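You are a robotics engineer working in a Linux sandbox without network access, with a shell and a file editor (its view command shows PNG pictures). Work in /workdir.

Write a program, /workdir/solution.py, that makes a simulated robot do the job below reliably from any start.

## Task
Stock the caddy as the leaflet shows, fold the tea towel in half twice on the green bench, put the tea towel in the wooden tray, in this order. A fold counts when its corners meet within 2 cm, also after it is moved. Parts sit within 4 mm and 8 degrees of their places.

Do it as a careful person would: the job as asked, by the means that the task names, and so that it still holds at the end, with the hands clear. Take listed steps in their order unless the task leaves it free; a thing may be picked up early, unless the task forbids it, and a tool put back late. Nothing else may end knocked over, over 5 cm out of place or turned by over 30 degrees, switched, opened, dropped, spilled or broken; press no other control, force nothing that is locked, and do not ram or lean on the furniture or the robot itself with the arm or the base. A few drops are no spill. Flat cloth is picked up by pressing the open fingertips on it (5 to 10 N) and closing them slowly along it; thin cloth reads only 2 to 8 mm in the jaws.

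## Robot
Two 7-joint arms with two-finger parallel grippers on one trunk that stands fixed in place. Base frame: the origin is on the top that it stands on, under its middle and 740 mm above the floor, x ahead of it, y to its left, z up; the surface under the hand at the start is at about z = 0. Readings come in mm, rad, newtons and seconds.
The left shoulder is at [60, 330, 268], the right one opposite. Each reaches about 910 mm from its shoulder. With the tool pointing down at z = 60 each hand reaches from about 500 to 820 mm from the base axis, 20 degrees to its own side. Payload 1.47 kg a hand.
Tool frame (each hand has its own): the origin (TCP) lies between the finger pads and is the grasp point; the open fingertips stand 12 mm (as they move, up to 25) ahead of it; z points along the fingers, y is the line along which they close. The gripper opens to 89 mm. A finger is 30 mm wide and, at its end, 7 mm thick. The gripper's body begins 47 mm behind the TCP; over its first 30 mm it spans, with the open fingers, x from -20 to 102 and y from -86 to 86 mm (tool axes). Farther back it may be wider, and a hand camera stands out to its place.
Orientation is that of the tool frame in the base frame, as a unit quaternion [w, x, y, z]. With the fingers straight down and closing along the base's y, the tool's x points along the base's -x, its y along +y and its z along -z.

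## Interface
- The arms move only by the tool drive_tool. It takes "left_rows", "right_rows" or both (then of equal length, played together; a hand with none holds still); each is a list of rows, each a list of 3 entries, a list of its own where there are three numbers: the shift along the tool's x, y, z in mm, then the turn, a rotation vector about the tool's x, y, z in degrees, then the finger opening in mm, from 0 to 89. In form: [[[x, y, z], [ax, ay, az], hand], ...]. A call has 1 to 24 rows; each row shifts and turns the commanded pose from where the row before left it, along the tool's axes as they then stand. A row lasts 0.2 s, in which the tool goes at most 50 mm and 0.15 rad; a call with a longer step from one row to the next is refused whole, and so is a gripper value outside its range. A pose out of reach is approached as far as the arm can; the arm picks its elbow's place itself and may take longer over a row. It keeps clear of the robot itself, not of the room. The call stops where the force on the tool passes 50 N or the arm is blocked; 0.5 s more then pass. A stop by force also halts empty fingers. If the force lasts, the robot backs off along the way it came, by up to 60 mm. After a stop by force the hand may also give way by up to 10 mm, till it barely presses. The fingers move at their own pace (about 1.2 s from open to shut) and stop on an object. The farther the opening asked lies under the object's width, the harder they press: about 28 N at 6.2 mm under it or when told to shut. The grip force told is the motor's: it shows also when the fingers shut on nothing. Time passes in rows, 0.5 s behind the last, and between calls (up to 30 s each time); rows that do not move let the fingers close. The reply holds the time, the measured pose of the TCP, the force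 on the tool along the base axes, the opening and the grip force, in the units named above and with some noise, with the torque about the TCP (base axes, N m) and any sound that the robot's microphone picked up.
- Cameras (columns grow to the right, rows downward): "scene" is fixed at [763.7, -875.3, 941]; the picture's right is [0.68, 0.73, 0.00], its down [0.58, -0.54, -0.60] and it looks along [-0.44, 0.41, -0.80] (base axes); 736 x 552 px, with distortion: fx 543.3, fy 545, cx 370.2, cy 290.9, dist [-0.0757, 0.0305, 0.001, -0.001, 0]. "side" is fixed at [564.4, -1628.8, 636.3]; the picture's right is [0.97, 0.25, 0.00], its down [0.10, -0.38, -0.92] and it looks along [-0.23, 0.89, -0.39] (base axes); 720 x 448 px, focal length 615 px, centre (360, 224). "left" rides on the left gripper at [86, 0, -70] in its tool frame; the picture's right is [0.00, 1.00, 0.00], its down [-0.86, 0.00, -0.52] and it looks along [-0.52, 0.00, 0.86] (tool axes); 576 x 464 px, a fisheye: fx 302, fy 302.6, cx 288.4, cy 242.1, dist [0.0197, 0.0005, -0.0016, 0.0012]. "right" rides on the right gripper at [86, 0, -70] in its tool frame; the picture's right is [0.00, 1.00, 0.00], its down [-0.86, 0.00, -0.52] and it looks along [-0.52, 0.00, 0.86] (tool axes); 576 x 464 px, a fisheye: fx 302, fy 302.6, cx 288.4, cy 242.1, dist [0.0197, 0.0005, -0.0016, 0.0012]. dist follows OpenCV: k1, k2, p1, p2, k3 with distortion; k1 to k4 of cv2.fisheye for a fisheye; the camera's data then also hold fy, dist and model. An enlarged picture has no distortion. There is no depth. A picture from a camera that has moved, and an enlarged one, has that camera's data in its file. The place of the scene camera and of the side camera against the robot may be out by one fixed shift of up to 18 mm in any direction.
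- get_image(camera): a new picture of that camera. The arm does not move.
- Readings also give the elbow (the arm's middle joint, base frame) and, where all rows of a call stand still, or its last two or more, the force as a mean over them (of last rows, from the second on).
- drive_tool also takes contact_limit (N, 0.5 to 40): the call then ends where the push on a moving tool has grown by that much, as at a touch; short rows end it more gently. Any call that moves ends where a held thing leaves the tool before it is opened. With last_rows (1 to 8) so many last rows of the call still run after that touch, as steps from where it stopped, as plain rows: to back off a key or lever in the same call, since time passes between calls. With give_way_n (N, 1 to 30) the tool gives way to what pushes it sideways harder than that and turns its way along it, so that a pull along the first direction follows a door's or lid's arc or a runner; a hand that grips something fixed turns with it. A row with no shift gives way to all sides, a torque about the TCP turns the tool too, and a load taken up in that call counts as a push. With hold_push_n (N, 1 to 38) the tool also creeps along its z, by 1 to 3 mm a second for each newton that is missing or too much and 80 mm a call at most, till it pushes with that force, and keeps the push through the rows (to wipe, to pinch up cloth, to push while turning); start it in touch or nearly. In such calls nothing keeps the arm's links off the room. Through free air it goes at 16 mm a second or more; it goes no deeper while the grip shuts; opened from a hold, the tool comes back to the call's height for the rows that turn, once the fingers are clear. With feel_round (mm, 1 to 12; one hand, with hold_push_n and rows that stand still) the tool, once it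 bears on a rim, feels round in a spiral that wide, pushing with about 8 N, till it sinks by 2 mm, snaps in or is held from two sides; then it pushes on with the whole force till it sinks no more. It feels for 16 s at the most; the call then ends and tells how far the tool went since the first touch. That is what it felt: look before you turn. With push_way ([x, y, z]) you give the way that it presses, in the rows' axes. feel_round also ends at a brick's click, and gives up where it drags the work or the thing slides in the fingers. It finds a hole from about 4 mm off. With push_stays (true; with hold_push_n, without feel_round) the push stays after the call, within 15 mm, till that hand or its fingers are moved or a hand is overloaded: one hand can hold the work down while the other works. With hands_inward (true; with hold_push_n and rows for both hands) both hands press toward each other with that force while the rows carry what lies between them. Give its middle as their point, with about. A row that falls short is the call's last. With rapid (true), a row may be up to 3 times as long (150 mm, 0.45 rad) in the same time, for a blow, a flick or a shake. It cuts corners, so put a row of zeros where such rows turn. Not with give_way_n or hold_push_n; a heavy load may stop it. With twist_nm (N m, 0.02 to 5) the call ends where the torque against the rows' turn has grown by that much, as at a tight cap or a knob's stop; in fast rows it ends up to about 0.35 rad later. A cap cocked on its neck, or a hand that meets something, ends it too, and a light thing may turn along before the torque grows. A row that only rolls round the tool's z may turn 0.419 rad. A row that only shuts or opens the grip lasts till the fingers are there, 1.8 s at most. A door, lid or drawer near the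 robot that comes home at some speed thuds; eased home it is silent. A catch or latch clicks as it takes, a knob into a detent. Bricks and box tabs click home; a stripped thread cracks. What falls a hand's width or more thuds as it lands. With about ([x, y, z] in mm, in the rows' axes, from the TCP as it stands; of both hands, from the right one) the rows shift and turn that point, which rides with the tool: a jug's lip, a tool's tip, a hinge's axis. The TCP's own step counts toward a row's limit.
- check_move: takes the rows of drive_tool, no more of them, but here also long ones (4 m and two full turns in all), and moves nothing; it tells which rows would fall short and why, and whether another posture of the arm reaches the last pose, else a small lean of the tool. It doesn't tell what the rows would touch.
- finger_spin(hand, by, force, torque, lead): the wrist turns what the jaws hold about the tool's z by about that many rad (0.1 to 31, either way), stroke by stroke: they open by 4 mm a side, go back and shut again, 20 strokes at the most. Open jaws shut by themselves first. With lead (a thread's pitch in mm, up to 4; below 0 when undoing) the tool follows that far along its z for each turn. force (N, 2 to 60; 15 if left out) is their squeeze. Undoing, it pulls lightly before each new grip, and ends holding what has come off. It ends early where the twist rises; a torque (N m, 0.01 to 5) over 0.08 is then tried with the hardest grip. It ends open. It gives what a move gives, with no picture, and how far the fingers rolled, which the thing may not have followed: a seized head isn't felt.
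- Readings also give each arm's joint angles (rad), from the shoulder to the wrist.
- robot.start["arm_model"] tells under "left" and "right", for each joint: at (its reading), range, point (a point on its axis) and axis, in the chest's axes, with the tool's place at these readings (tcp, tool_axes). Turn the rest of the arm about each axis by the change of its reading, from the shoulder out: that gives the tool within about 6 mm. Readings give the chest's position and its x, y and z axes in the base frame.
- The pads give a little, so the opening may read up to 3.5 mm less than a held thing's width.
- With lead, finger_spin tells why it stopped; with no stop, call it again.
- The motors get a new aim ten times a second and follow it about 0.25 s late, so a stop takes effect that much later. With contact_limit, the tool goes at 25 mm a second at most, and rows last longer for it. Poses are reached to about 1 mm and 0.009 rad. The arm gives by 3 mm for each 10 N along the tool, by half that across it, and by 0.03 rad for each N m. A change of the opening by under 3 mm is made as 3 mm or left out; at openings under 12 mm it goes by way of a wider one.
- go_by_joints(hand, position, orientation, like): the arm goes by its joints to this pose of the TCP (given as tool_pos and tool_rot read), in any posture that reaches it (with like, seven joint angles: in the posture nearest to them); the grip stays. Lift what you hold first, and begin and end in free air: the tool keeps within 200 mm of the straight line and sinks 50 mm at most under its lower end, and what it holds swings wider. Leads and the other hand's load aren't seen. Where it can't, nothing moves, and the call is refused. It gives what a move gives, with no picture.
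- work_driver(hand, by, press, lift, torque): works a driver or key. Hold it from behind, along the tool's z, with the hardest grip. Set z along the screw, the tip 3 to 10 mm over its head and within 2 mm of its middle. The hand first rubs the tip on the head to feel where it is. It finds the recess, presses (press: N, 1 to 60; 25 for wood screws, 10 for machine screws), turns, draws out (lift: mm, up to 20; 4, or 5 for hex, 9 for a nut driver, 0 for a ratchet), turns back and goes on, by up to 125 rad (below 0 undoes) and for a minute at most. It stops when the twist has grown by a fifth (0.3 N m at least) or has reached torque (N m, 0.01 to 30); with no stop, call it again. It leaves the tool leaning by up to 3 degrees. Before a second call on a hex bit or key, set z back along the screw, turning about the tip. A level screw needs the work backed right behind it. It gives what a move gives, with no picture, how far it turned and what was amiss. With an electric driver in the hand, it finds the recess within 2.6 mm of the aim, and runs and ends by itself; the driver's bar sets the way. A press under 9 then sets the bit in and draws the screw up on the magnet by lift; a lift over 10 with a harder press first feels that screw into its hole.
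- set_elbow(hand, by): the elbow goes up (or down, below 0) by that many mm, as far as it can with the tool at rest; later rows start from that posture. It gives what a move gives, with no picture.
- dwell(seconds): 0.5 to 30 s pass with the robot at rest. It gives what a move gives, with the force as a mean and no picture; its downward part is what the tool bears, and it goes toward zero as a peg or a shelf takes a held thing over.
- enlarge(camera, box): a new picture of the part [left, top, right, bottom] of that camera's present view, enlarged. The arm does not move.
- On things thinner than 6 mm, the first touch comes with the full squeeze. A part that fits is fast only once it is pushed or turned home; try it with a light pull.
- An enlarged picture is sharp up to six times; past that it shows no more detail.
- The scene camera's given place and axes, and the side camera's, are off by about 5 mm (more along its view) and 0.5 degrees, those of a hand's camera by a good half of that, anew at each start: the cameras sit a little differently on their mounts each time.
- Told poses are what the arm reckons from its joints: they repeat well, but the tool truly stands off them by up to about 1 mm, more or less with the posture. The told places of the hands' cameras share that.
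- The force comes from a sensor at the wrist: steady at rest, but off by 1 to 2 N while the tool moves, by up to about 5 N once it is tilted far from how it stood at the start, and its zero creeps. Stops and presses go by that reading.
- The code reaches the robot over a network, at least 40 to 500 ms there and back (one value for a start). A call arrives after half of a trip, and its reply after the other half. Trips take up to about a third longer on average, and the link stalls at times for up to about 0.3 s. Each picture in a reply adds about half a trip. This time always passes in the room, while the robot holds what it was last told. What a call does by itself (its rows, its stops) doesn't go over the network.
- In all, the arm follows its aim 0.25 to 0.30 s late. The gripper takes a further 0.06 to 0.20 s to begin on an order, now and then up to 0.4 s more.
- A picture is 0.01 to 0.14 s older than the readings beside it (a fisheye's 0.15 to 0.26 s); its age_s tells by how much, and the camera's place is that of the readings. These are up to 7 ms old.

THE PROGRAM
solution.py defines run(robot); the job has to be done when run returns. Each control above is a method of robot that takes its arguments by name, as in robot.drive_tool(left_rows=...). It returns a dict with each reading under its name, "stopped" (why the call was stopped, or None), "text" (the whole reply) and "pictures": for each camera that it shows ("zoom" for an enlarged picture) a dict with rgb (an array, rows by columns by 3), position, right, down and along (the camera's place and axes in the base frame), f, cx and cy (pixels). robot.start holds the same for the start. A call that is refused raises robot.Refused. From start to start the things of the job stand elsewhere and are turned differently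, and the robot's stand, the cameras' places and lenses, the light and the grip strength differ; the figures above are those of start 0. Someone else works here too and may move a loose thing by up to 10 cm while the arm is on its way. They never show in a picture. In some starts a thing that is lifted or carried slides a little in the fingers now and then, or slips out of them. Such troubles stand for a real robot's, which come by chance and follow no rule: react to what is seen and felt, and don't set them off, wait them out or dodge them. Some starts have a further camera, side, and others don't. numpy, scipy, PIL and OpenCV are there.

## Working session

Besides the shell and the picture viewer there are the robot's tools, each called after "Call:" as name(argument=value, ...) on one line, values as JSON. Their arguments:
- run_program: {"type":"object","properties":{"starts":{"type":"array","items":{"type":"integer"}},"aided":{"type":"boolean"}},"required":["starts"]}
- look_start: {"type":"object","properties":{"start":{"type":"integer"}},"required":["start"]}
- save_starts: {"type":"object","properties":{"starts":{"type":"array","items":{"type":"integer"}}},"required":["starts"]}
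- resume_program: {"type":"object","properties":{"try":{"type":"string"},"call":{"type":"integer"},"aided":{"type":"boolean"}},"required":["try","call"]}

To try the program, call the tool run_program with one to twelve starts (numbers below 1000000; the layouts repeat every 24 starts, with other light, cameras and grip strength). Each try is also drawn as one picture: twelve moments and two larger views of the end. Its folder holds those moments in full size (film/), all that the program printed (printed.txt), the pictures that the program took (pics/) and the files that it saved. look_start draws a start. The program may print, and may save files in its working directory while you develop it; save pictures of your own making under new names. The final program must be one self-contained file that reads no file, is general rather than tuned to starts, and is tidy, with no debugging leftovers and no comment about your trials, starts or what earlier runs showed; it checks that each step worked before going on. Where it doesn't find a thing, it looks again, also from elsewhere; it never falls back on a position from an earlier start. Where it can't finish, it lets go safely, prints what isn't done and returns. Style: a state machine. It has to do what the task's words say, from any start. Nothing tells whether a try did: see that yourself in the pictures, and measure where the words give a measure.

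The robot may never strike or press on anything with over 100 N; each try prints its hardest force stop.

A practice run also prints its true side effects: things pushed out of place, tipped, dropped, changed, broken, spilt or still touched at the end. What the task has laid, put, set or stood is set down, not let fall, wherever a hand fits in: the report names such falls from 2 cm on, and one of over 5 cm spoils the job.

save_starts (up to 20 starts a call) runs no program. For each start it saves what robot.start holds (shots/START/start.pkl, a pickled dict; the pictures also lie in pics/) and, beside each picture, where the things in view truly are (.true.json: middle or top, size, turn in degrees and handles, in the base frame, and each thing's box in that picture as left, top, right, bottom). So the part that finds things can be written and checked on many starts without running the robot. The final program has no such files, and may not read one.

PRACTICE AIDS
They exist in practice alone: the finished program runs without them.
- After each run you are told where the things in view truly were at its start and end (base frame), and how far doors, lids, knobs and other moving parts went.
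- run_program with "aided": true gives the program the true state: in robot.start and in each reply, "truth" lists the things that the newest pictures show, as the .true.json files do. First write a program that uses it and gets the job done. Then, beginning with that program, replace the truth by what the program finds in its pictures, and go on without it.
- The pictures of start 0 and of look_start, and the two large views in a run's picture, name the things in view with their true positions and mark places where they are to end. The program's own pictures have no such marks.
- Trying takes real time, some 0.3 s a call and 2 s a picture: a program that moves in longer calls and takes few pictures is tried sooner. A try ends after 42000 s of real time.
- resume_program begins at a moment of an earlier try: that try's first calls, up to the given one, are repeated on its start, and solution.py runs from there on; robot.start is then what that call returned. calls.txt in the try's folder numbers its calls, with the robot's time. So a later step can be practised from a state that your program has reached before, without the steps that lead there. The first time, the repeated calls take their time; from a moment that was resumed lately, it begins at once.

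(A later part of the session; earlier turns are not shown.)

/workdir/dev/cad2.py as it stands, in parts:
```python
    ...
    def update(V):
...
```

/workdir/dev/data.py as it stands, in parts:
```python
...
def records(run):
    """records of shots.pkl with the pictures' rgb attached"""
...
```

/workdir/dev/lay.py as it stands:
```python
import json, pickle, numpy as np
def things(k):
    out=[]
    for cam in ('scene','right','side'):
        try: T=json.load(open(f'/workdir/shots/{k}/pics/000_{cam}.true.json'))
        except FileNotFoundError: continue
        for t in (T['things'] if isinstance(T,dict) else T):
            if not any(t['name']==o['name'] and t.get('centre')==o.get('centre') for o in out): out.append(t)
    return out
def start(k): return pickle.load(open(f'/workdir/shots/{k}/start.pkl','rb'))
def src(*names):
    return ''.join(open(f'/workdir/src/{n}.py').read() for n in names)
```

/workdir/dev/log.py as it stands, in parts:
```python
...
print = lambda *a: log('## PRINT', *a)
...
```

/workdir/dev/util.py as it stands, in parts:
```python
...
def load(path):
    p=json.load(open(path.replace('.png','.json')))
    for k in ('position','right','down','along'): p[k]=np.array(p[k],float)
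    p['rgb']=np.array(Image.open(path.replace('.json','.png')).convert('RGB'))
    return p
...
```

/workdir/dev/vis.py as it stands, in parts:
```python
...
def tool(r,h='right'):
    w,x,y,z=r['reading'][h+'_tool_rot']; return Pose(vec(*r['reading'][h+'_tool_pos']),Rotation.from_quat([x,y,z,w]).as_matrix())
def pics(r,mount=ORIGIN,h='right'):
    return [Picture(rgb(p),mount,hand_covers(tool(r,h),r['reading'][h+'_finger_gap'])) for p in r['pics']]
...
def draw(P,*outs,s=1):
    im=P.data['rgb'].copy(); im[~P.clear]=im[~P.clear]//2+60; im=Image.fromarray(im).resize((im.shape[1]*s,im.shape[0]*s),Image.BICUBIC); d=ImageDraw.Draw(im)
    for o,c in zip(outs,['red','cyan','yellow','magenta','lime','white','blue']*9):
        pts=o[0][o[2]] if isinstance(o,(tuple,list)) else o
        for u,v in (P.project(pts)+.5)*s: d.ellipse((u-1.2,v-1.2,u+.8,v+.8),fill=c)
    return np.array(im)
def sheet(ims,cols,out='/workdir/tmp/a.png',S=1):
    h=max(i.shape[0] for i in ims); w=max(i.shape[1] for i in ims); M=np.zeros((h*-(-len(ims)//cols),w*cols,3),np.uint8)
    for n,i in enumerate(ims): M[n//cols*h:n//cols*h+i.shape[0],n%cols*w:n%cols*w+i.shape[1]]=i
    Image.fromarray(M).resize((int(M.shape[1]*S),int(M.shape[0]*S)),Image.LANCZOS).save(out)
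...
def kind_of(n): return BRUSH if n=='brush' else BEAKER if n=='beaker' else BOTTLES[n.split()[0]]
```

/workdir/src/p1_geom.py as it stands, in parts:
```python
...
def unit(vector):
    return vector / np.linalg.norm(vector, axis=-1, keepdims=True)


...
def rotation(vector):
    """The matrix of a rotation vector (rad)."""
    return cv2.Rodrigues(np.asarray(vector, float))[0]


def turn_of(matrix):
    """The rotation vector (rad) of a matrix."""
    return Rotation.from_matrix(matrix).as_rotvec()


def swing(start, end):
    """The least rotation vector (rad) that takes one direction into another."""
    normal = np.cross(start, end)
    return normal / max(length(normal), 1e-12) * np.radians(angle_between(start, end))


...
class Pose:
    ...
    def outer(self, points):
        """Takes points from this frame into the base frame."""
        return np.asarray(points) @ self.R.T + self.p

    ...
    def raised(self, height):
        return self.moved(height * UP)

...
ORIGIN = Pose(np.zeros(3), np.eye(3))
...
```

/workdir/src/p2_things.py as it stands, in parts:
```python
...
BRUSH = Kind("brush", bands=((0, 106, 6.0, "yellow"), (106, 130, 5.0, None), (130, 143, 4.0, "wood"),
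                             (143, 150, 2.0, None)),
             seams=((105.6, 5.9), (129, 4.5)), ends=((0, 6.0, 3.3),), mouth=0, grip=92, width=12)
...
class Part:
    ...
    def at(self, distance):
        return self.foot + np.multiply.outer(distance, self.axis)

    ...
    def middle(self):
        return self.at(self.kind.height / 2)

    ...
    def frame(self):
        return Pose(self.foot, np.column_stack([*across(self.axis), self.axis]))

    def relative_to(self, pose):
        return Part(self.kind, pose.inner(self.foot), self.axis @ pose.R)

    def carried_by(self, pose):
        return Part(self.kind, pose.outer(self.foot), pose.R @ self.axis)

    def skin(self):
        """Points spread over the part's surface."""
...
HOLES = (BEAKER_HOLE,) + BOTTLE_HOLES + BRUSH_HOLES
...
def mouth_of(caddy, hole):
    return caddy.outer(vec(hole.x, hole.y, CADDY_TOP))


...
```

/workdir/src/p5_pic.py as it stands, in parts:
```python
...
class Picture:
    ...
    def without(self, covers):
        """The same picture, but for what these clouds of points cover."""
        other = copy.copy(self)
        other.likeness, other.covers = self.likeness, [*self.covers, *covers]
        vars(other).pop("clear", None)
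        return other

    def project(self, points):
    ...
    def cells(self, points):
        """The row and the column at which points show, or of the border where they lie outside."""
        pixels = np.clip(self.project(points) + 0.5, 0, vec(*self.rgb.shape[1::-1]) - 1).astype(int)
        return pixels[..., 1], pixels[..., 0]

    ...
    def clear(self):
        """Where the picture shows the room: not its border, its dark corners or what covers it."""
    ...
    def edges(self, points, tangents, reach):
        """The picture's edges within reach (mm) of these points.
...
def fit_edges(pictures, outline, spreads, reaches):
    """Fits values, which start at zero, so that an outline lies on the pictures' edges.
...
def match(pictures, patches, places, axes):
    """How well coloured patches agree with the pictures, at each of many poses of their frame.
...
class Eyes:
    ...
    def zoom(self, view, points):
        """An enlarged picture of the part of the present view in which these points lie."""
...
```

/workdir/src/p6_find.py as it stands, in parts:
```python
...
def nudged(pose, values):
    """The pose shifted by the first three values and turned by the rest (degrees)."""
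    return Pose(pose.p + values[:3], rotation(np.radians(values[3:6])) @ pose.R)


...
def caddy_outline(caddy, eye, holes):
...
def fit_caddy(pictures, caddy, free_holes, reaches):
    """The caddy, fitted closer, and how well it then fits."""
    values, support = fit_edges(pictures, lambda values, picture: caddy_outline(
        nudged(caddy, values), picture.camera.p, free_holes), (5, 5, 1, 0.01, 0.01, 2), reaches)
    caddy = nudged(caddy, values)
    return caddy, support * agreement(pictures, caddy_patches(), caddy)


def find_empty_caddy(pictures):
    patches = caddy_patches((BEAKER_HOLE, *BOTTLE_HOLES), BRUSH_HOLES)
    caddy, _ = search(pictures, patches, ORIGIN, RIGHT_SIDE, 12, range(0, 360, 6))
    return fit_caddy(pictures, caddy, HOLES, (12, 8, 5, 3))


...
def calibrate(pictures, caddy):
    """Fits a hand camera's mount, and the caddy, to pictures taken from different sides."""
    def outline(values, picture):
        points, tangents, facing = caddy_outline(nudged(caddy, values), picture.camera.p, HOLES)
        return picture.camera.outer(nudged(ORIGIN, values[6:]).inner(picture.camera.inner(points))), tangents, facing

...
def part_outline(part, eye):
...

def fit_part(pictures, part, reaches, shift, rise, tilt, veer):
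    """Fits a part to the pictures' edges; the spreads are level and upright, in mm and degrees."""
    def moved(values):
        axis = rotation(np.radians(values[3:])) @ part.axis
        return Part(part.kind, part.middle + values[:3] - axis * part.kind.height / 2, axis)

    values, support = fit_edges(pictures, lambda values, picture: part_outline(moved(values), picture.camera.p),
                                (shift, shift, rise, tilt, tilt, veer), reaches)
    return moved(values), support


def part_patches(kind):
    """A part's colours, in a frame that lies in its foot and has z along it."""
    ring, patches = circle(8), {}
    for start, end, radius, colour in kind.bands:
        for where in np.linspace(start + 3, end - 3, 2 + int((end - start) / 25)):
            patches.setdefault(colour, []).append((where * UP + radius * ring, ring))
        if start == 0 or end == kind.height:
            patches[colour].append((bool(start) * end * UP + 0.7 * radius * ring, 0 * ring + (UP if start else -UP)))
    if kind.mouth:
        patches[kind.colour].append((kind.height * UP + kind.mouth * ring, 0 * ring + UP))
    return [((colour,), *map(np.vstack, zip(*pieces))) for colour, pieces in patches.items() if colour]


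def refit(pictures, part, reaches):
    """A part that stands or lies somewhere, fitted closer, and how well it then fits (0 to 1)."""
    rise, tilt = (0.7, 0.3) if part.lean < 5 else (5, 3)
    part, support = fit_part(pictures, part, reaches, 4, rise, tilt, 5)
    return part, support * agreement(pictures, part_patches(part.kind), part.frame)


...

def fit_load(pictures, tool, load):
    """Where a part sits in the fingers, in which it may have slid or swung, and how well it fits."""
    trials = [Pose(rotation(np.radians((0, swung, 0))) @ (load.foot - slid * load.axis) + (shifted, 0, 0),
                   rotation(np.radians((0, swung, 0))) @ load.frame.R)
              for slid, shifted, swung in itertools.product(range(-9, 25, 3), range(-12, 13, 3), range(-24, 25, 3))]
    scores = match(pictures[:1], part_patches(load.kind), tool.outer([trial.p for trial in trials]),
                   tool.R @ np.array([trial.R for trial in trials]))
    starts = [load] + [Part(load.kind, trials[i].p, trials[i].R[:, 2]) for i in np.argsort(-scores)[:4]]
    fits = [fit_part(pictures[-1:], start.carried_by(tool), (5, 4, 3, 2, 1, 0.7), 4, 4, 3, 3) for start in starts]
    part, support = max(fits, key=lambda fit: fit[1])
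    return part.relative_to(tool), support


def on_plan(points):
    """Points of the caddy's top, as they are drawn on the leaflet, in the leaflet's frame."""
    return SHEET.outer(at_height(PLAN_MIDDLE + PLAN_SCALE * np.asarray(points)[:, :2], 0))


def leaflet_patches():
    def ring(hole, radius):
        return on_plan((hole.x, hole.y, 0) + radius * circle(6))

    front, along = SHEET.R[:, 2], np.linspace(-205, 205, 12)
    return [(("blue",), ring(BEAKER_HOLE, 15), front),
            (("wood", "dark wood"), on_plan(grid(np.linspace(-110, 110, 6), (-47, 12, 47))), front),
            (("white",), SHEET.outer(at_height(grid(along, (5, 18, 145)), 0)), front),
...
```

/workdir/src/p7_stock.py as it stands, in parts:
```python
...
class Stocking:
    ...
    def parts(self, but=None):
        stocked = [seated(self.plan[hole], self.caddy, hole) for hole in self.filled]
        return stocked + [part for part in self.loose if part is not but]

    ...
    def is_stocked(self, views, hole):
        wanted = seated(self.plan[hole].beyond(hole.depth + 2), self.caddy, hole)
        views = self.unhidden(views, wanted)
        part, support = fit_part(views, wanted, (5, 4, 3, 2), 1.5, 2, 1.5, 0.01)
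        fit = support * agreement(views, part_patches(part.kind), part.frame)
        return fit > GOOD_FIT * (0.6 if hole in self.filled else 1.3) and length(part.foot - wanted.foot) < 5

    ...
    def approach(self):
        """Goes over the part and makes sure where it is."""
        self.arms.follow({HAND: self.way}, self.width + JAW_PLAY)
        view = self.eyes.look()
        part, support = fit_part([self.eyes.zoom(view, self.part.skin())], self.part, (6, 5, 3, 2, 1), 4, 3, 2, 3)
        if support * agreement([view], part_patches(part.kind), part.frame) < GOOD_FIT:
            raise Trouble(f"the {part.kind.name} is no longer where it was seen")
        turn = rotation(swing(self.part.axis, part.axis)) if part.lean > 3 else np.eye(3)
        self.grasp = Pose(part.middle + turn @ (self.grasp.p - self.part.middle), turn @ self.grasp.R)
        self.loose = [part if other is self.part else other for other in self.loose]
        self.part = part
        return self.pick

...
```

```bash
cd /workdir && cat dev/truth.py && python3 - <<'E'
exec(open('/workdir/dev/vis.py').read())
R=records('runs/020_start1')
r=[r for r in R if r['tag']=='line_up'][2]
for t in r['truth']: print(t)
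print([ (i,r['tag']) for i,r in enumerate(R) if r['tag']=='line_up'])
E
```

```text
def from_truth(T):
    W = dict(parts=[])
    for t in (T['things'] if isinstance(T, dict) else T):
        n = t['name']
        if n == 'paint caddy': W['caddy'] = level_pose(*t['centre'][:2], t['yaw'])
        elif n == 'leaflet': W['leaflet'] = level_pose(*(vec(*t['centre'])+96.5*heading(t['yaw']-90))[:2], t['yaw'])
        elif 'bottle' in n or 'beaker' in n or n == 'stubby brush':
            kind = BRUSH if 'brush' in n else BEAKER if 'beaker' in n else BOTTLES[n.split()[0]]
            a = heading(t['yaw']+90) if t['tilt'] > 60 else UP
            W['parts'].append(Part(kind, vec(*t['centre'])-a*kind.height/2, a))
    return W
{'name': 'paint caddy', 'centre': [147.0, -657.0, 23.0], 'size': [240.0, 112.0, 45.0], 'yaw': 92.0, 'tilt': 0, 'foot_top_z': [0.0, 45.0]}
{'name': 'rinsing beaker', 'centre': [303.0, -824.0, 35.0], 'size': [50.0, 50.0, 70.0], 'yaw': 66.0, 'tilt': 0, 'foot_top_z': [0.0, 70.0]}
{'name': 'purple paint bottle', 'centre': [423.0, -820.0, 50.0], 'size': [33.0, 33.0, 100.0], 'yaw': -157.0, 'tilt': 0, 'foot_top_z': [0.0, 100.0]}
{'name': 'orange paint bottle', 'centre': [456.0, -681.0, 50.0], 'size': [33.0, 33.0, 100.0], 'yaw': -160.0, 'tilt': 0, 'foot_top_z': [0.0, 100.0]}
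{'name': 'black paint bottle', 'centre': [254.0, -734.0, 50.0], 'size': [33.0, 33.0, 100.0], 'yaw': -140.0, 'tilt': 0, 'foot_top_z': [0.0, 100.0]}
{'name': 'stubby brush', 'centre': [112.0, -622.0, 83.0], 'size': [12.0, 12.0, 150.0], 'yaw': 85.0, 'tilt': 0, 'foot_top_z': [8.0, 158.0]}
{'name': 'stubby brush', 'centre': [112.0, -677.0, 135.0], 'size': [12.0, 12.0, 150.0], 'yaw': 82.0, 'tilt': 1, 'foot_top_z': [60.0, 210.0]}
{'name': 'stubby brush', 'centre': [111.0, -565.0, 83.0], 'size': [12.0, 12.0, 150.0], 'yaw': 95.0, 'tilt': 0, 'foot_top_z': [8.0, 158.0]}
{'name': 'tea towel', 'centre': [300.0, -306.0, 1.0], 'corners': [[166.0, -119.0, 1.0], [157.0, -482.0, 1.0], [441.0, -484.0, 1.0], [449.0, -121.0, 1.0]], 'top_z': 3.0, 'own_corners': [[449.0, -121.0, 1.0], [166.0, -119.0, 1.0], [157.0, -482.0, 1.0], [441.0, -484.0, 1.0]], 'lies_open': 1.0}
{'name': 'green bench', 'top': [170.0, -280.0, 0.0], 'size': [1480.0, 680.0], 'yaw': 90.0}
{'name': 'towel tray', 'top': [320.0, 10.0, 5.0], 'size': [180.0, 220.0], 'yaw': 90.0}
{'name': 'leaflet', 'centre': [-40.0, -644.0, 133.0], 'size': [420.0, 193.0, 265.0], 'yaw': 94.0, 'tilt': 0, 'foot_top_z': [0.0, 265.0]}
{'name': 'brush rest', 'centre': [415.0, -583.0, 12.0], 'size': [116.0, 70.0, 23.0], 'yaw': 79.0, 'tilt': 0, 'foot_top_z': [0.0, 23.0]}
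{'name': 'wooden tray', 'centre': [320.0, 10.0, 15.0], 'size': [190.0, 230.0, 30.0], 'yaw': 90.0, 'tilt': 0, 'foot_top_z': [0.0, 30.0]}
[(8, 'line_up'), (12, 'line_up'), (16, 'line_up'), (17, 'line_up'), (18, 'line_up'), (19, 'line_up'), (20, 'line_up'), (21, 'line_up'), (22, 'line_up'), (23, 'line_up'), (24, 'line_up'), (25, 'line_up'), (26, 'line_up'), (27, 'line_up'), (31, 'line_up'), (35, 'line_up'), (39, 'line_up'), (43, 'line_up'), (44, 'line_up'), (45, 'line_up'), (49, 'line_up')]
```

```bash
cd /workdir && cat >> dev/vis.py <<'E'
def unplain(x):
    if isinstance(x,tuple) and x and isinstance(x[0],str):
        if x[0]=='Pose': return Pose(x[1],x[2])
        if x[0]=='Part': return Part(kind_of(x[1]),x[2],x[3])
        if x[0]=='Hole': return HOLES[x[1]]
        if x[0]=='Kind': return kind_of(x[1])
    if isinstance(x,dict): return {unplain(k):unplain(v) for k,v in x.items()}
    if isinstance(x,list): return [unplain(v) for v in x]
    return x
def job(r,cls=None):
    S=(cls or Stocking).__new__(cls or Stocking); vars(S).update(unplain(pickle.loads(r['job']))); return S
def rpics(r): return pics(r,Pose(*r['mount']))
np.set_printoptions(suppress=True,precision=2,linewidth=200)
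E
cat > tmp/v10.py <<'E'
exec(open('/workdir/dev/vis.py').read())
R=records(sys.argv[1]); ims=[]
for i in map(int,sys.argv[2:]):
    r=R[i]; S=job(r); P=rpics(r); T=tool(r); load,f=fit_load(P,T,S.load); part=load.carried_by(T)
    Q=[p.without([x.skin() for x in [part,*S.parts(S.part)]]) for p in P]; c,f2=fit_caddy(Q,S.caddy,S.free_holes,(6,4,3,2,1))
    print(i,part.foot,part.axis,mouth_of(c,S.hole),P[1].camera.p,[ (t['centre'],t['tilt']) for t in r['truth'] if t.get('foot_top_z',[0])[0]>40])
    ims+=[draw(P[0],part_outline(part,P[0].camera.p),caddy_outline(c,P[0].camera.p,S.free_holes)),draw(P[1],part_outline(part,P[1].camera.p),caddy_outline(c,P[1].camera.p,S.free_holes))]
sheet(ims,2)
E
python3 tmp/v10.py runs/020_start1 16 17
```

```text
16 [ 112.7  -677.98   60.08] [ 0.03 -0.01  1.  ] [ 115.11 -678.24   46.32] [ 240.69 -682.57  131.14] [([112.0, -677.0, 135.0], 1)]
17 [ 114.57 -678.59   60.4 ] [0.02 0.   1.  ] [ 115.05 -678.37   46.32] [ 240.83 -682.34  135.65] [([112.0, -677.0, 136.0], 3)]
```

View /workdir/tmp/a.png

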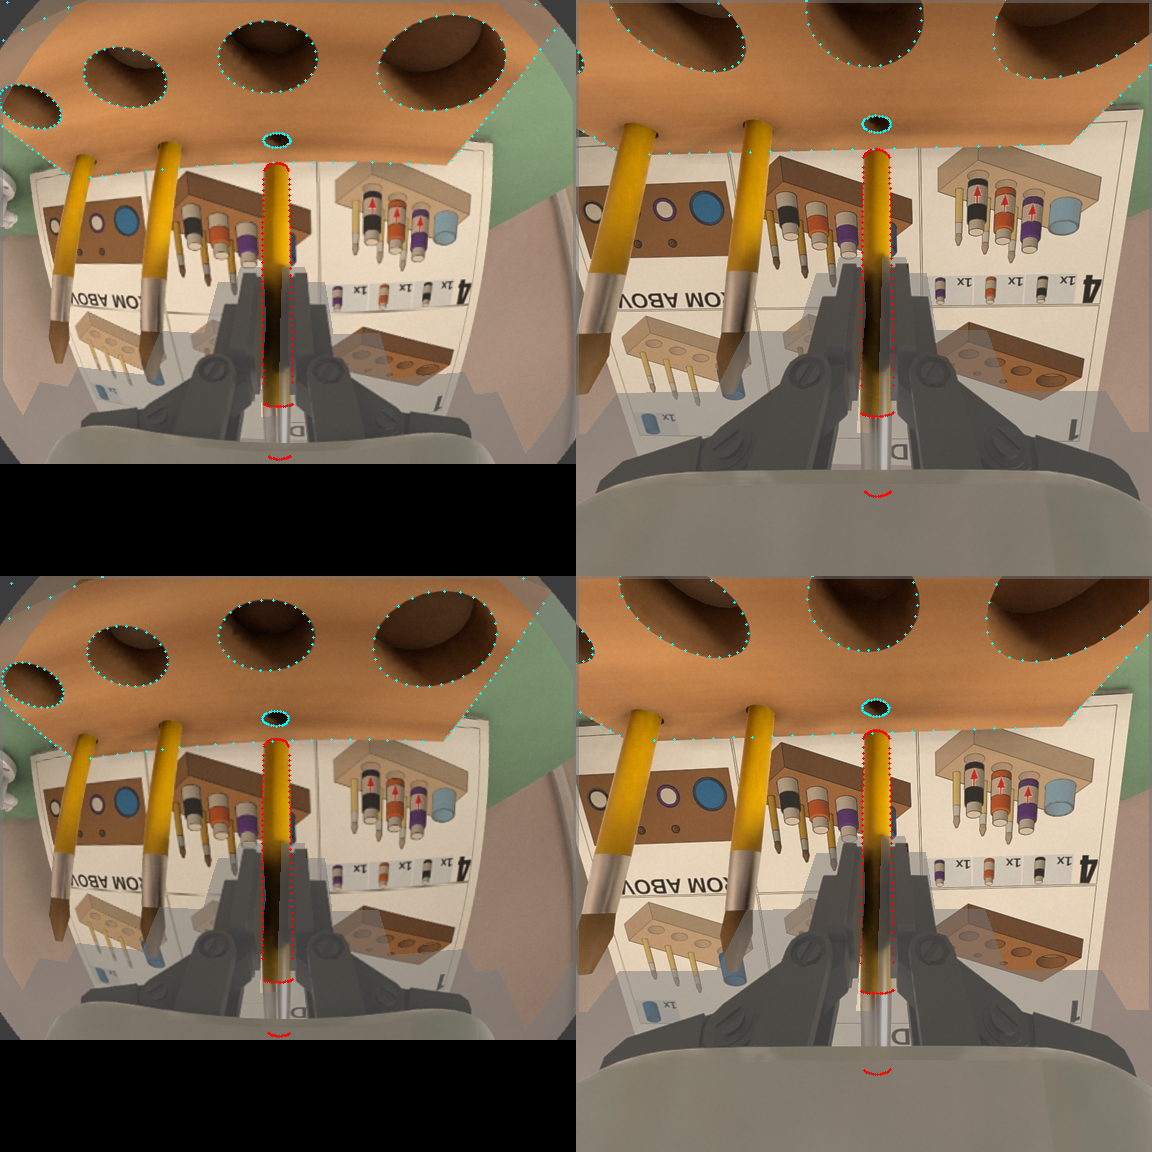

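```bash
cd /workdir && cat > tmp/v11.py <<'E'
exec(open('/workdir/dev/vis.py').read())
ims=[]
for run in sorted(glob.glob('runs/020_*')):
  R=records(run)
  for i,r in enumerate(R):
    if r['tag']!='pick': continue
    S=job(r)
    if S.load.kind is not BRUSH: continue
    P=rpics(r); T=tool(r); p0=S.load.carried_by(T)
    # translation only + y-tilt
    def moved(v):
        ax=rotation(np.radians(v[3])*np.cross(p0.axis,T.R[:,1])+np.radians(v[4])*T.R[:,1])@p0.axis
        return Part(BRUSH,p0.middle+T.R@v[:3]-75*ax,ax)
    v,s=fit_edges(P[-1:],lambda v,pic: part_outline(moved(v),pic.camera.p),(4,4,4,3,.01),(5,4,3,2,1,.7))
    part=moved(v); pts,tan,fac=part_outline(part,P[1].camera.p); use=fac&P[1].clear[P[1].cells(pts)]
    px,n,found=P[1].edges(pts[use],tan[use],1.0); sc=np.linalg.norm(pts[use]-P[1].camera.p,axis=1)/P[1].focal[0]
    ss=(pts[use]-part.foot)@part.axis; rad=pts[use]-part.at(ss); out=np.sign(((P[1].project(pts[use]+.1*unit(rad))-P[1].project(pts[use]))*n).sum(1))
    res=((px-P[1].project(pts[use]))*n).sum(1)*sc*out; side=np.abs(tan[use]@part.axis)>.9
    prof=[np.median(res[side&found&(ss>=a)&(ss<a+12)]) if (side&found&(ss>=a)&(ss<a+12)).any() else np.nan for a in range(0,130,12)]
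    print(run[-6:],i,v,'%.2f'%s,'f%.0f'%P[1].focal[0],np.array(prof),'lean on rest %.1f'%S.part.lean, S.part.middle[2].round(1))
    if len(ims)<4: ims.append(draw(P[1],(pts,tan,fac),s=2)[:,376:776])
sheet(ims,4)
E
python3 tmp/v11.py
```

```text
start1 7 [ 0.23  1.71  0.82 -0.09 -0.  ] 0.98 f341 [-0.08 -0.08 -0.06  0.02  0.15   nan   nan -0.02  0.19   nan   nan] lean on rest 90.0 22.6
start1 11 [ 1.83  1.17  0.8  -0.28 -0.  ] 0.98 f341 [-0.11 -0.17 -0.13  0.05  0.1    nan   nan   nan   nan   nan   nan] lean on rest 90.1 22.8
start1 15 [ 0.13  1.19 -0.19  0.25 -0.  ] 0.98 f340 [-0.03 -0.03 -0.07 -0.01   nan   nan   nan  0.04  0.18   nan   nan] lean on rest 90.0 22.7
start1 30 [ 0.56  1.45 -1.67 -0.35  0.  ] 0.98 f344 [-0.04 -0.07 -0.12 -0.09  0.3    nan   nan   nan   nan   nan   nan] lean on rest 90.3 21.8
start3 7 [ 0.23  1.14  1.94 -0.25 -0.  ] 0.83 f340 [-0.01  0.07  0.07  0.02   nan   nan   nan   nan   nan   nan   nan] lean on rest 89.5 17.6
start3 11 [-0.79  0.88  1.48 -0.34  0.  ] 0.83 f340 [-0.03  0.    0.   -0.04   nan   nan   nan   nan   nan   nan   nan] lean on rest 89.3 17.5
start3 14 [-0.52  0.42  0.88 -0.15  0.  ] 0.77 f346 [0.1  0.13 0.14 0.12  nan  nan  nan  nan  nan  nan  nan] lean on rest 89.5 17.4
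start3 17 [-0.33  0.79  1.07  0.08 -0.  ] 0.84 f341 [0.01 0.03 0.02 0.04  nan  nan  nan  nan  nan  nan  nan] lean on rest 89.5 17.3
start3 20 [-1.84  0.67  1.2   0.19  0.  ] 0.79 f340 [0.02 0.04 0.01 0.03  nan  nan  nan  nan  nan  nan  nan] lean on rest 89.5 17.3
start3 24 [ 0.08  0.89  2.12 -0.08  0.  ] 0.82 f341 [0.04 0.07 0.1  0.03  nan  nan  nan  nan  nan  nan  nan] lean on rest 89.5 17.4
start3 27 [-1.59  0.88  1.26 -0.16  0.  ] 0.79 f338 [0.   0.05 0.02 0.01  nan  nan  nan  nan  nan  nan  nan] lean on rest 89.5 17.4
start3 30 [-0.98  0.49  2.09 -0.58  0.  ] 0.75 f341 [0.11 0.15 0.17 0.26  nan  nan  nan  nan  nan  nan  nan] lean on rest 89.4 17.5
start3 33 [ 0.01  0.05  1.48  0.12 -0.  ] 0.85 f341 [ 0.06  0.04 -0.03 -0.04   nan   nan   nan   nan   nan   nan   nan] lean on rest 89.5 17.6
start3 37 [-1.44  1.72  1.49 -0.1  -0.  ] 0.99 f350 [-0.02 -0.01 -0.06 -0.03 -0.27   nan   nan -0.34 -0.25   nan   nan] lean on rest 89.2 17.7
start9 7 [-0.86  1.49 -0.24  0.07 -0.  ] 0.98 f330 [-0.05 -0.06 -0.06  0.02   nan   nan   nan   nan   nan   nan   nan] lean on rest 90.1 18.3
start9 11 [-0.28  1.39  0.26 -0.23 -0.  ] 0.98 f331 [-0.1  -0.06 -0.03 -0.   -0.03   nan   nan   nan   nan   nan   nan] lean on rest 89.9 18.1
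start9 16 [-0.28  1.22  0.43  0.22 -0.  ] 0.98 f354 [-0.06 -0.05 -0.03 -0.03   nan   nan   nan   nan   nan   nan   nan] lean on rest 89.5 18.0
```

View /workdir/tmp/a.png

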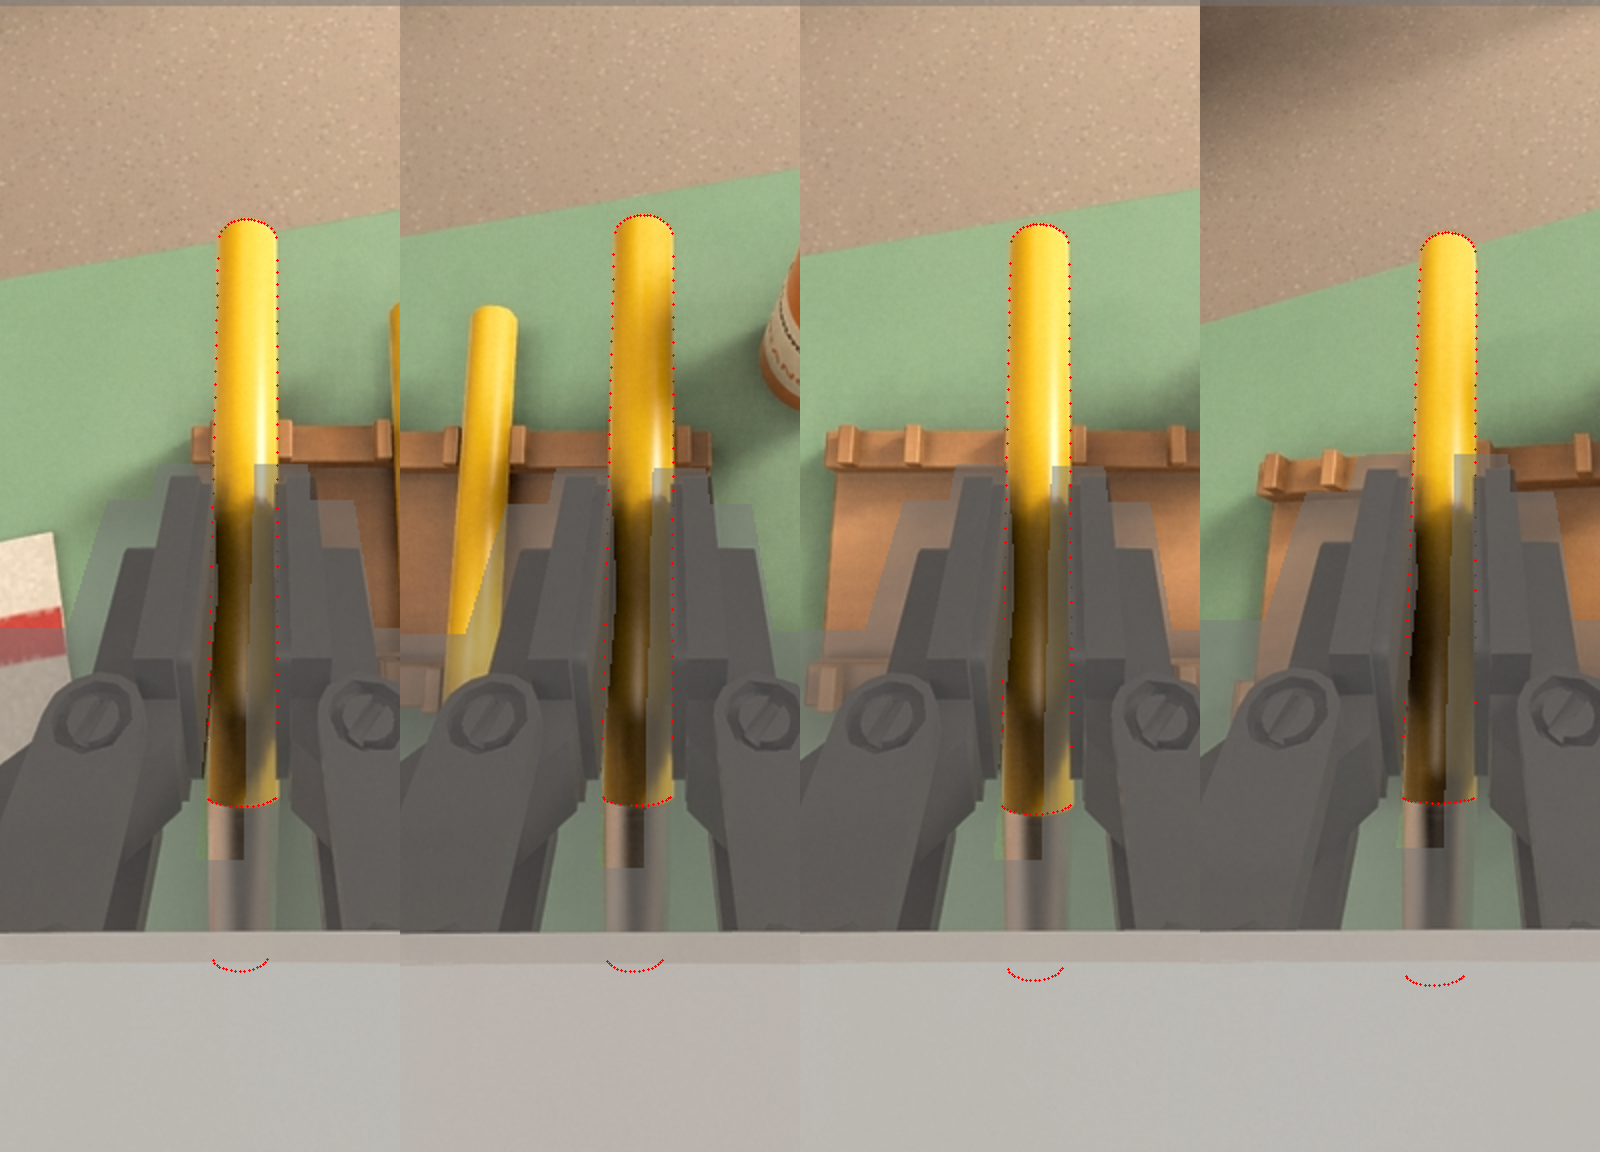

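```bash
cd /workdir && python3 - <<'E'
p='src/p6_find.py'; s=open(p).read()
a=s.index('def fit_part'); b=s.index('def part_patches')
s=s[:a]+'''def fit_part(pictures, part, reaches, spreads, axes=ORIGIN.R):
    """Fits a part to the pictures' edges; the spreads are along and about the axes (mm, degrees)."""
    def moved(values):
        axis = rotation(axes @ np.radians(values[3:])) @ part.axis
        return Part(part.kind, part.middle + axes @ values[:3] - axis * part.kind.height / 2, axis)

    values, support = fit_edges(pictures, lambda values, picture: part_outline(moved(values), picture.camera.p),
                                spreads, reaches)
    return moved(values), support


'''+s[b:]
s=s.replace("fit_part(pictures, part, reaches, 4, rise, tilt, 5)","fit_part(pictures, part, reaches, (4, 4, rise, tilt, tilt, 5))")
a=s.index('def fit_load'); b=s.index('def on_plan')
s=s[:a]+'''def fit_load(pictures, tool, load):
    """Where a part sits in the fingers, and how well it fits.

    A swing between the fingers hardly shows to the hand's camera, so it is believed only where
    it fits clearly better than a mere slide.
    """
    def best(starts, play):
        fits = [fit_part(pictures[-1:], start.carried_by(tool), (5, 4, 3, 2, 1, 0.7), (4, 4, 4, 2, play, 2), tool.R)
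                for start in starts]
        return max(fits, key=lambda fit: fit[1])

    def likeliest(swings):
        trials = [Pose(turn @ (load.foot - slid * load.axis) + (shifted, 0, 0), turn @ load.frame.R)
                  for turn in [rotation(np.radians((0, swung, 0))) for swung in swings]
                  for slid, shifted in itertools.product(range(-9, 25, 3), range(-12, 13, 3))]
        scores = match(pictures[:1], part_patches(load.kind), tool.outer([trial.p for trial in trials]),
                       tool.R @ np.array([trial.R for trial in trials]))
        return [Part(load.kind, trials[i].p, trials[i].R[:, 2]) for i in np.argsort(-scores)[:3]]

    slid, swung = best([load] + likeliest([0]), 0.01), best([load] + likeliest(range(-24, 25, 3)), 3)
    part, support = swung if swung[1] > slid[1] + 0.1 else slid
    return part.relative_to(tool), support


'''+s[b:]
s=s.replace('''    def outline(values, picture):
        points, tangents, facing = caddy_outline(nudged(caddy, values)''','''    caddy = caddy.raised(-caddy.p[2])

    def outline(values, picture):
        points, tangents, facing = caddy_outline(nudged(caddy, values)''')
open(p,'w').write(s)
p='src/p7_stock.py'; s=open(p).read()
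s=s.replace("fit_part(views, wanted, (5, 4, 3, 2), 1.5, 2, 1.5, 0.01)","fit_part(views, wanted, (5, 4, 3, 2), (1.5, 1.5, 2, 1.5, 1.5, 0.01))")
s=s.replace('''        part, support = fit_part([self.eyes.zoom(view, self.part.skin())], self.part, (6, 5, 3, 2, 1), 4, 3, 2, 3)
''','''        part, support = fit_part([self.eyes.zoom(view, self.part.skin())], self.part, (6, 5, 3, 2, 1), (4, 4, 3, 2, 2, 3))
''')
open(p,'w').write(s)
E
cat > tmp/v12.py <<'E'
exec(open('/workdir/dev/vis.py').read())
for run in sorted(glob.glob('runs/020_*')):
  R=records(run); V=pics(R[0])[:1]+pics(R[1])[:1]+pics(R[2])[:1]
  c,m,f=calibrate(V,find_empty_caddy(V)[0]); print(run,c.p,[t['centre'] for t in R[2]['truth'] if t['name']=='paint caddy'],m.p,np.degrees(turn_of(m.R)),f)
  for i,r in enumerate(R):
    if r['tag'] not in('pick','line_up'): continue
    S=job(r); P=pics(r,m); T=tool(r)
    if r['tag']=='pick': load0=S.load
    out=[]
    for play in (.01,3):
        p,s=fit_part(P[-1:],load0.carried_by(T),(5,4,3,2,1,.7),(4,4,4,2,play,2),T.R); l=p.relative_to(T); out+=[l.foot-load0.foot,'%.1f %.2f |'%(np.degrees(swing(load0.axis,l.axis))[1],s)]
    if i<20 or load0.kind is not BRUSH or i>30: print(i,r['tag'][:4],load0.kind.name[:6],*out)
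E
python3 tmp/v12.py
```

```text
runs/020_start1 [ 146.93 -657.7    -0.  ] [[147.0, -657.0, 23.0]] [ 5.14  0.78 -0.99] [-0.15  0.22 -0.03] 0.9658018867924528
7 pick brush [0.21 1.8  2.12] -0.0 0.99 | [-0.09  1.76  2.89] -1.3 0.99 |
8 line brush [-0.01  1.1   1.4 ] -0.0 0.97 | [-0.08  1.09  1.6 ] -0.3 0.97 |
11 pick brush [1.81 1.52 2.1 ] -0.0 0.98 | [1.51 1.5  2.89] -1.3 0.97 |
12 line brush [1.13 0.71 1.22] 0.0 0.94 | [1.36 0.74 0.6 ] 0.9 0.94 |
15 pick brush [0.12 0.8  1.05] -0.0 0.98 | [-0.01  0.79  1.39] -0.5 0.98 |
16 line brush [-0.42  0.68  0.58] -0.0 0.94 | [-1.06  0.61  2.21] -2.7 0.92 |
17 line brush [-0.46  0.84  0.66] -0.0 0.95 | [-1.12  0.78  2.27] -2.6 0.97 |
18 line brush [-0.4   0.55  0.5 ] -0.0 0.95 | [-1.13  0.49  2.28] -3.0 0.97 |
19 line brush [-0.11  0.57  0.35] -0.0 0.92 | [-0.78  0.48  1.99] -2.8 0.95 |
31 line brush [ 0.26  0.78 -0.45] -0.0 0.92 | [ 0.03  0.75 -0.02] -1.3 0.92 |
34 pick beaker [-0.64  1.75  1.23] -0.0 0.70 | [ 0.05  1.95 -1.06] -1.0 0.63 |
35 line beaker [ 1.78  1.   -0.72] 0.0 0.70 | [ 1.73  1.18 -1.13] -1.3 0.70 |
38 pick purple [ 0.69 -1.07  1.36] 0.0 0.60 | [ 0.69 -1.11  1.43] 0.0 0.61 |
39 line purple [0.96 0.16 0.76] 0.0 0.71 | [-0.69 -0.39  5.38] 1.0 0.76 |
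42 pick orange [ 0.6  -1.14  3.17] 0.0 0.70 | [-1.13 -1.72  7.96] 1.0 0.76 |
43 line orange [ 0.51 -1.38  2.75] 0.0 0.71 | [-1.09 -1.77  7.45] 1.1 0.81 |
44 line orange [ 1.07 -1.05  2.41] 0.0 0.69 | [-0.69 -1.63  7.66] 1.3 0.81 |
45 line orange [ 1.63 -1.13  1.95] 0.0 0.63 | [-0.09 -1.73  7.54] 1.6 0.80 |
48 pick black  [1.29 0.08 1.68] 0.0 0.97 | [1.3  0.08 1.74] 0.0 0.96 |
49 line black  [ 0.92 -0.31  1.77] 0.0 0.95 | [ 0.95 -0.31  1.92] 0.1 0.96 |
runs/020_start3 [ 191.97 -643.66   -0.  ] [[192.0, -643.0, 23.0]] [ 1.21 -2.05  3.49] [-0.58  0.17 -0.04] 0.9773539928486293
7 pick brush [ 0.28  1.34 -2.88] 0.0 0.94 | [ 0.59  1.36 -3.83] 0.8 0.94 |
8 line brush [-0.55  1.04 -3.22] -0.0 0.95 | [-1.4  1.  -0.6] -2.2 0.95 |
11 pick brush [-0.73  1.27 -3.32] -0.0 0.98 | [-0.85  1.27 -2.97] -0.3 0.98 |
14 pick brush [ 0.01  0.36 -5.52] 0.0 0.98 | [ 0.25  0.37 -6.21] 0.5 0.98 |
17 pick brush [-0.27  0.58 -3.75] 0.0 0.98 | [-0.16  0.59 -4.06] 0.2 0.98 |
33 pick brush [ 0.06 -0.17 -3.31] 0.0 0.97 | [ 0.22 -0.16 -3.79] 0.4 0.98 |
34 line brush [ 0.56  0.54 -5.04] -0.0 0.97 | [ 0.42  0.54 -4.63] -0.3 0.97 |
37 pick brush [-1.6   1.72 -2.62] -0.0 0.84 | [-1.33  1.71 -3.14] 2.1 0.81 |
38 line brush [-2.61 -0.23  0.14] 0.0 0.81 | [-1.8   0.08 -2.  ] 2.7 0.84 |
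39 line brush [ 0.29 -0.58  0.76] 0.0 0.84 | [ 1.4  -0.41 -2.57] 2.6 0.76 |
40 line brush [-0.59 -0.69  1.21] 0.0 0.69 | [ 0.83 -0.49 -3.  ] 3.2 0.69 |
41 line brush [-0.27 -0.28  1.71] 0.0 0.64 | [ 1.34 -0.16 -3.06] 3.7 0.68 |
44 pick beaker [ 0.43  1.07 -3.71] -0.0 0.79 | [ 0.47  1.02 -4.21] -0.5 0.81 |
45 line beaker [-0.01  1.11 -3.74] -0.0 0.84 | [-0.06  1.1  -3.77] -0.1 0.84 |
48 pick purple [-0.17  0.27 -4.21] -0.0 0.92 | [-0.3   0.27 -4.48] -0.3 0.96 |
49 line purple [ 0.06  0.61 -4.41] -0.0 0.97 | [-0.    0.6  -4.79] -0.3 0.98 |
52 pick orange [-0.77 -1.19 -1.67] 0.0 0.85 | [-0.88 -1.2  -1.07] 0.3 0.81 |
53 line orange [-0.86 -1.08 -2.25] 0.0 0.87 | [-0.24 -1.06 -3.78] -0.2 0.95 |
56 pick black  [-1.03  0.73 -1.5 ] 0.0 0.81 | [-0.14  0.6  -3.69] -0.4 0.73 |
57 line black  [-1.17  0.29 -1.84] 0.0 0.83 | [-0.29  0.41 -4.04] -0.4 0.74 |
runs/020_start9 [ 177.05 -682.97   -0.  ] [[178.0, -684.0, 23.0]] [-0.18  1.59 -0.59] [-0.09 -0.16 -0.18] 0.9868891537544696
7 pick brush [-1.58  1.43 -0.72] 0.0 0.94 | [-1.43  1.43 -1.14] 0.6 0.94 |
8 line brush [-1.55  1.58  0.08] -0.0 0.91 | [-2.36  1.54  2.25] -2.9 0.88 |
11 pick brush [-0.08  1.68 -3.48] -0.0 0.98 | [-0.36  1.68 -2.74] -1.1 0.98 |
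12 line brush [-0.47  1.46 -2.41] 0.0 0.93 | [-0.42  1.45 -2.56] 0.2 0.95 |
13 line brush [ 0.05  1.44 -2.27] 0.0 0.94 | [ 0.1   1.44 -2.4 ] 0.2 0.95 |
16 pick brush [-0.07  0.96 -3.32] -0.0 0.98 | [-0.43  0.96 -2.14] -1.0 0.98 |
17 line brush [-0.58  1.27 -2.73] -0.0 0.83 | [-1.09  1.24 -1.12] -1.4 0.85 |
18 line brush [ 0.15  1.53 -2.62] -0.0 0.87 | [-0.1   1.54 -1.84] -0.7 0.86 |
19 line brush [ 0.27  1.59 -2.5 ] -0.0 0.85 | [-0.23  1.47 -0.89] -1.4 0.90 |
22 pick beaker [ 0.33  1.12 -3.3 ] 0.0 0.85 | [ 0.34  1.12 -3.29] 0.0 0.85 |
23 line beaker [ 0.77  0.82 -3.31] -0.0 0.90 | [ 0.76  0.81 -3.31] -0.0 0.91 |
26 pick purple [-2.52 -0.09 -0.16] 0.0 0.74 | [-1.34  0.16 -3.27] -0.7 0.76 |
27 line purple [-1.54  0.08 -1.3 ] 0.0 0.81 | [-0.5   0.34 -3.92] -0.5 0.75 |
30 pick orange [-0.47  1.58 -2.28] -0.0 0.81 | [-0.72  1.56 -1.59] 0.2 0.78 |
31 line orange [-0.09  1.79 -2.03] 0.0 0.83 | [-0.21  1.79 -1.63] 0.1 0.85 |
34 pick black  [-0.26  0.03 -2.65] -0.0 0.76 | [-0.23  0.01 -2.85] -0.1 0.76 |
35 line black  [-0.53  0.24 -2.08] -0.0 0.73 | [-0.26  0.25 -2.92] -0.3 0.74 |
```

```bash
cd /workdir && cat > tmp/v13.py <<'E'
exec(open('/workdir/dev/vis.py').read())
ims=[]
for run,i,j in (('runs/020_start1',42,43),('runs/020_start9',34,35),('runs/020_start1',34,35)):
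  R=records(run); load0=job(R[i]).load; r=R[j]; P=rpics(r); T=tool(r)
  p,s=fit_part(P[-1:],load0.carried_by(T),(5,4,3,2,1,.7),(4,4,4,2,.01,2),T.R); print(s,P[1].focal)
  ims.append(draw(P[1],part_outline(p,P[1].camera.p),s=2)[:,300:850])
sheet(ims,3)
E
python3 tmp/v13.py
```

```text
0.6578947368421053 [887.3 887.3]
0.7345132743362832 [815.5 815.5]
0.9135802469135802 [661.1 661.1]
```

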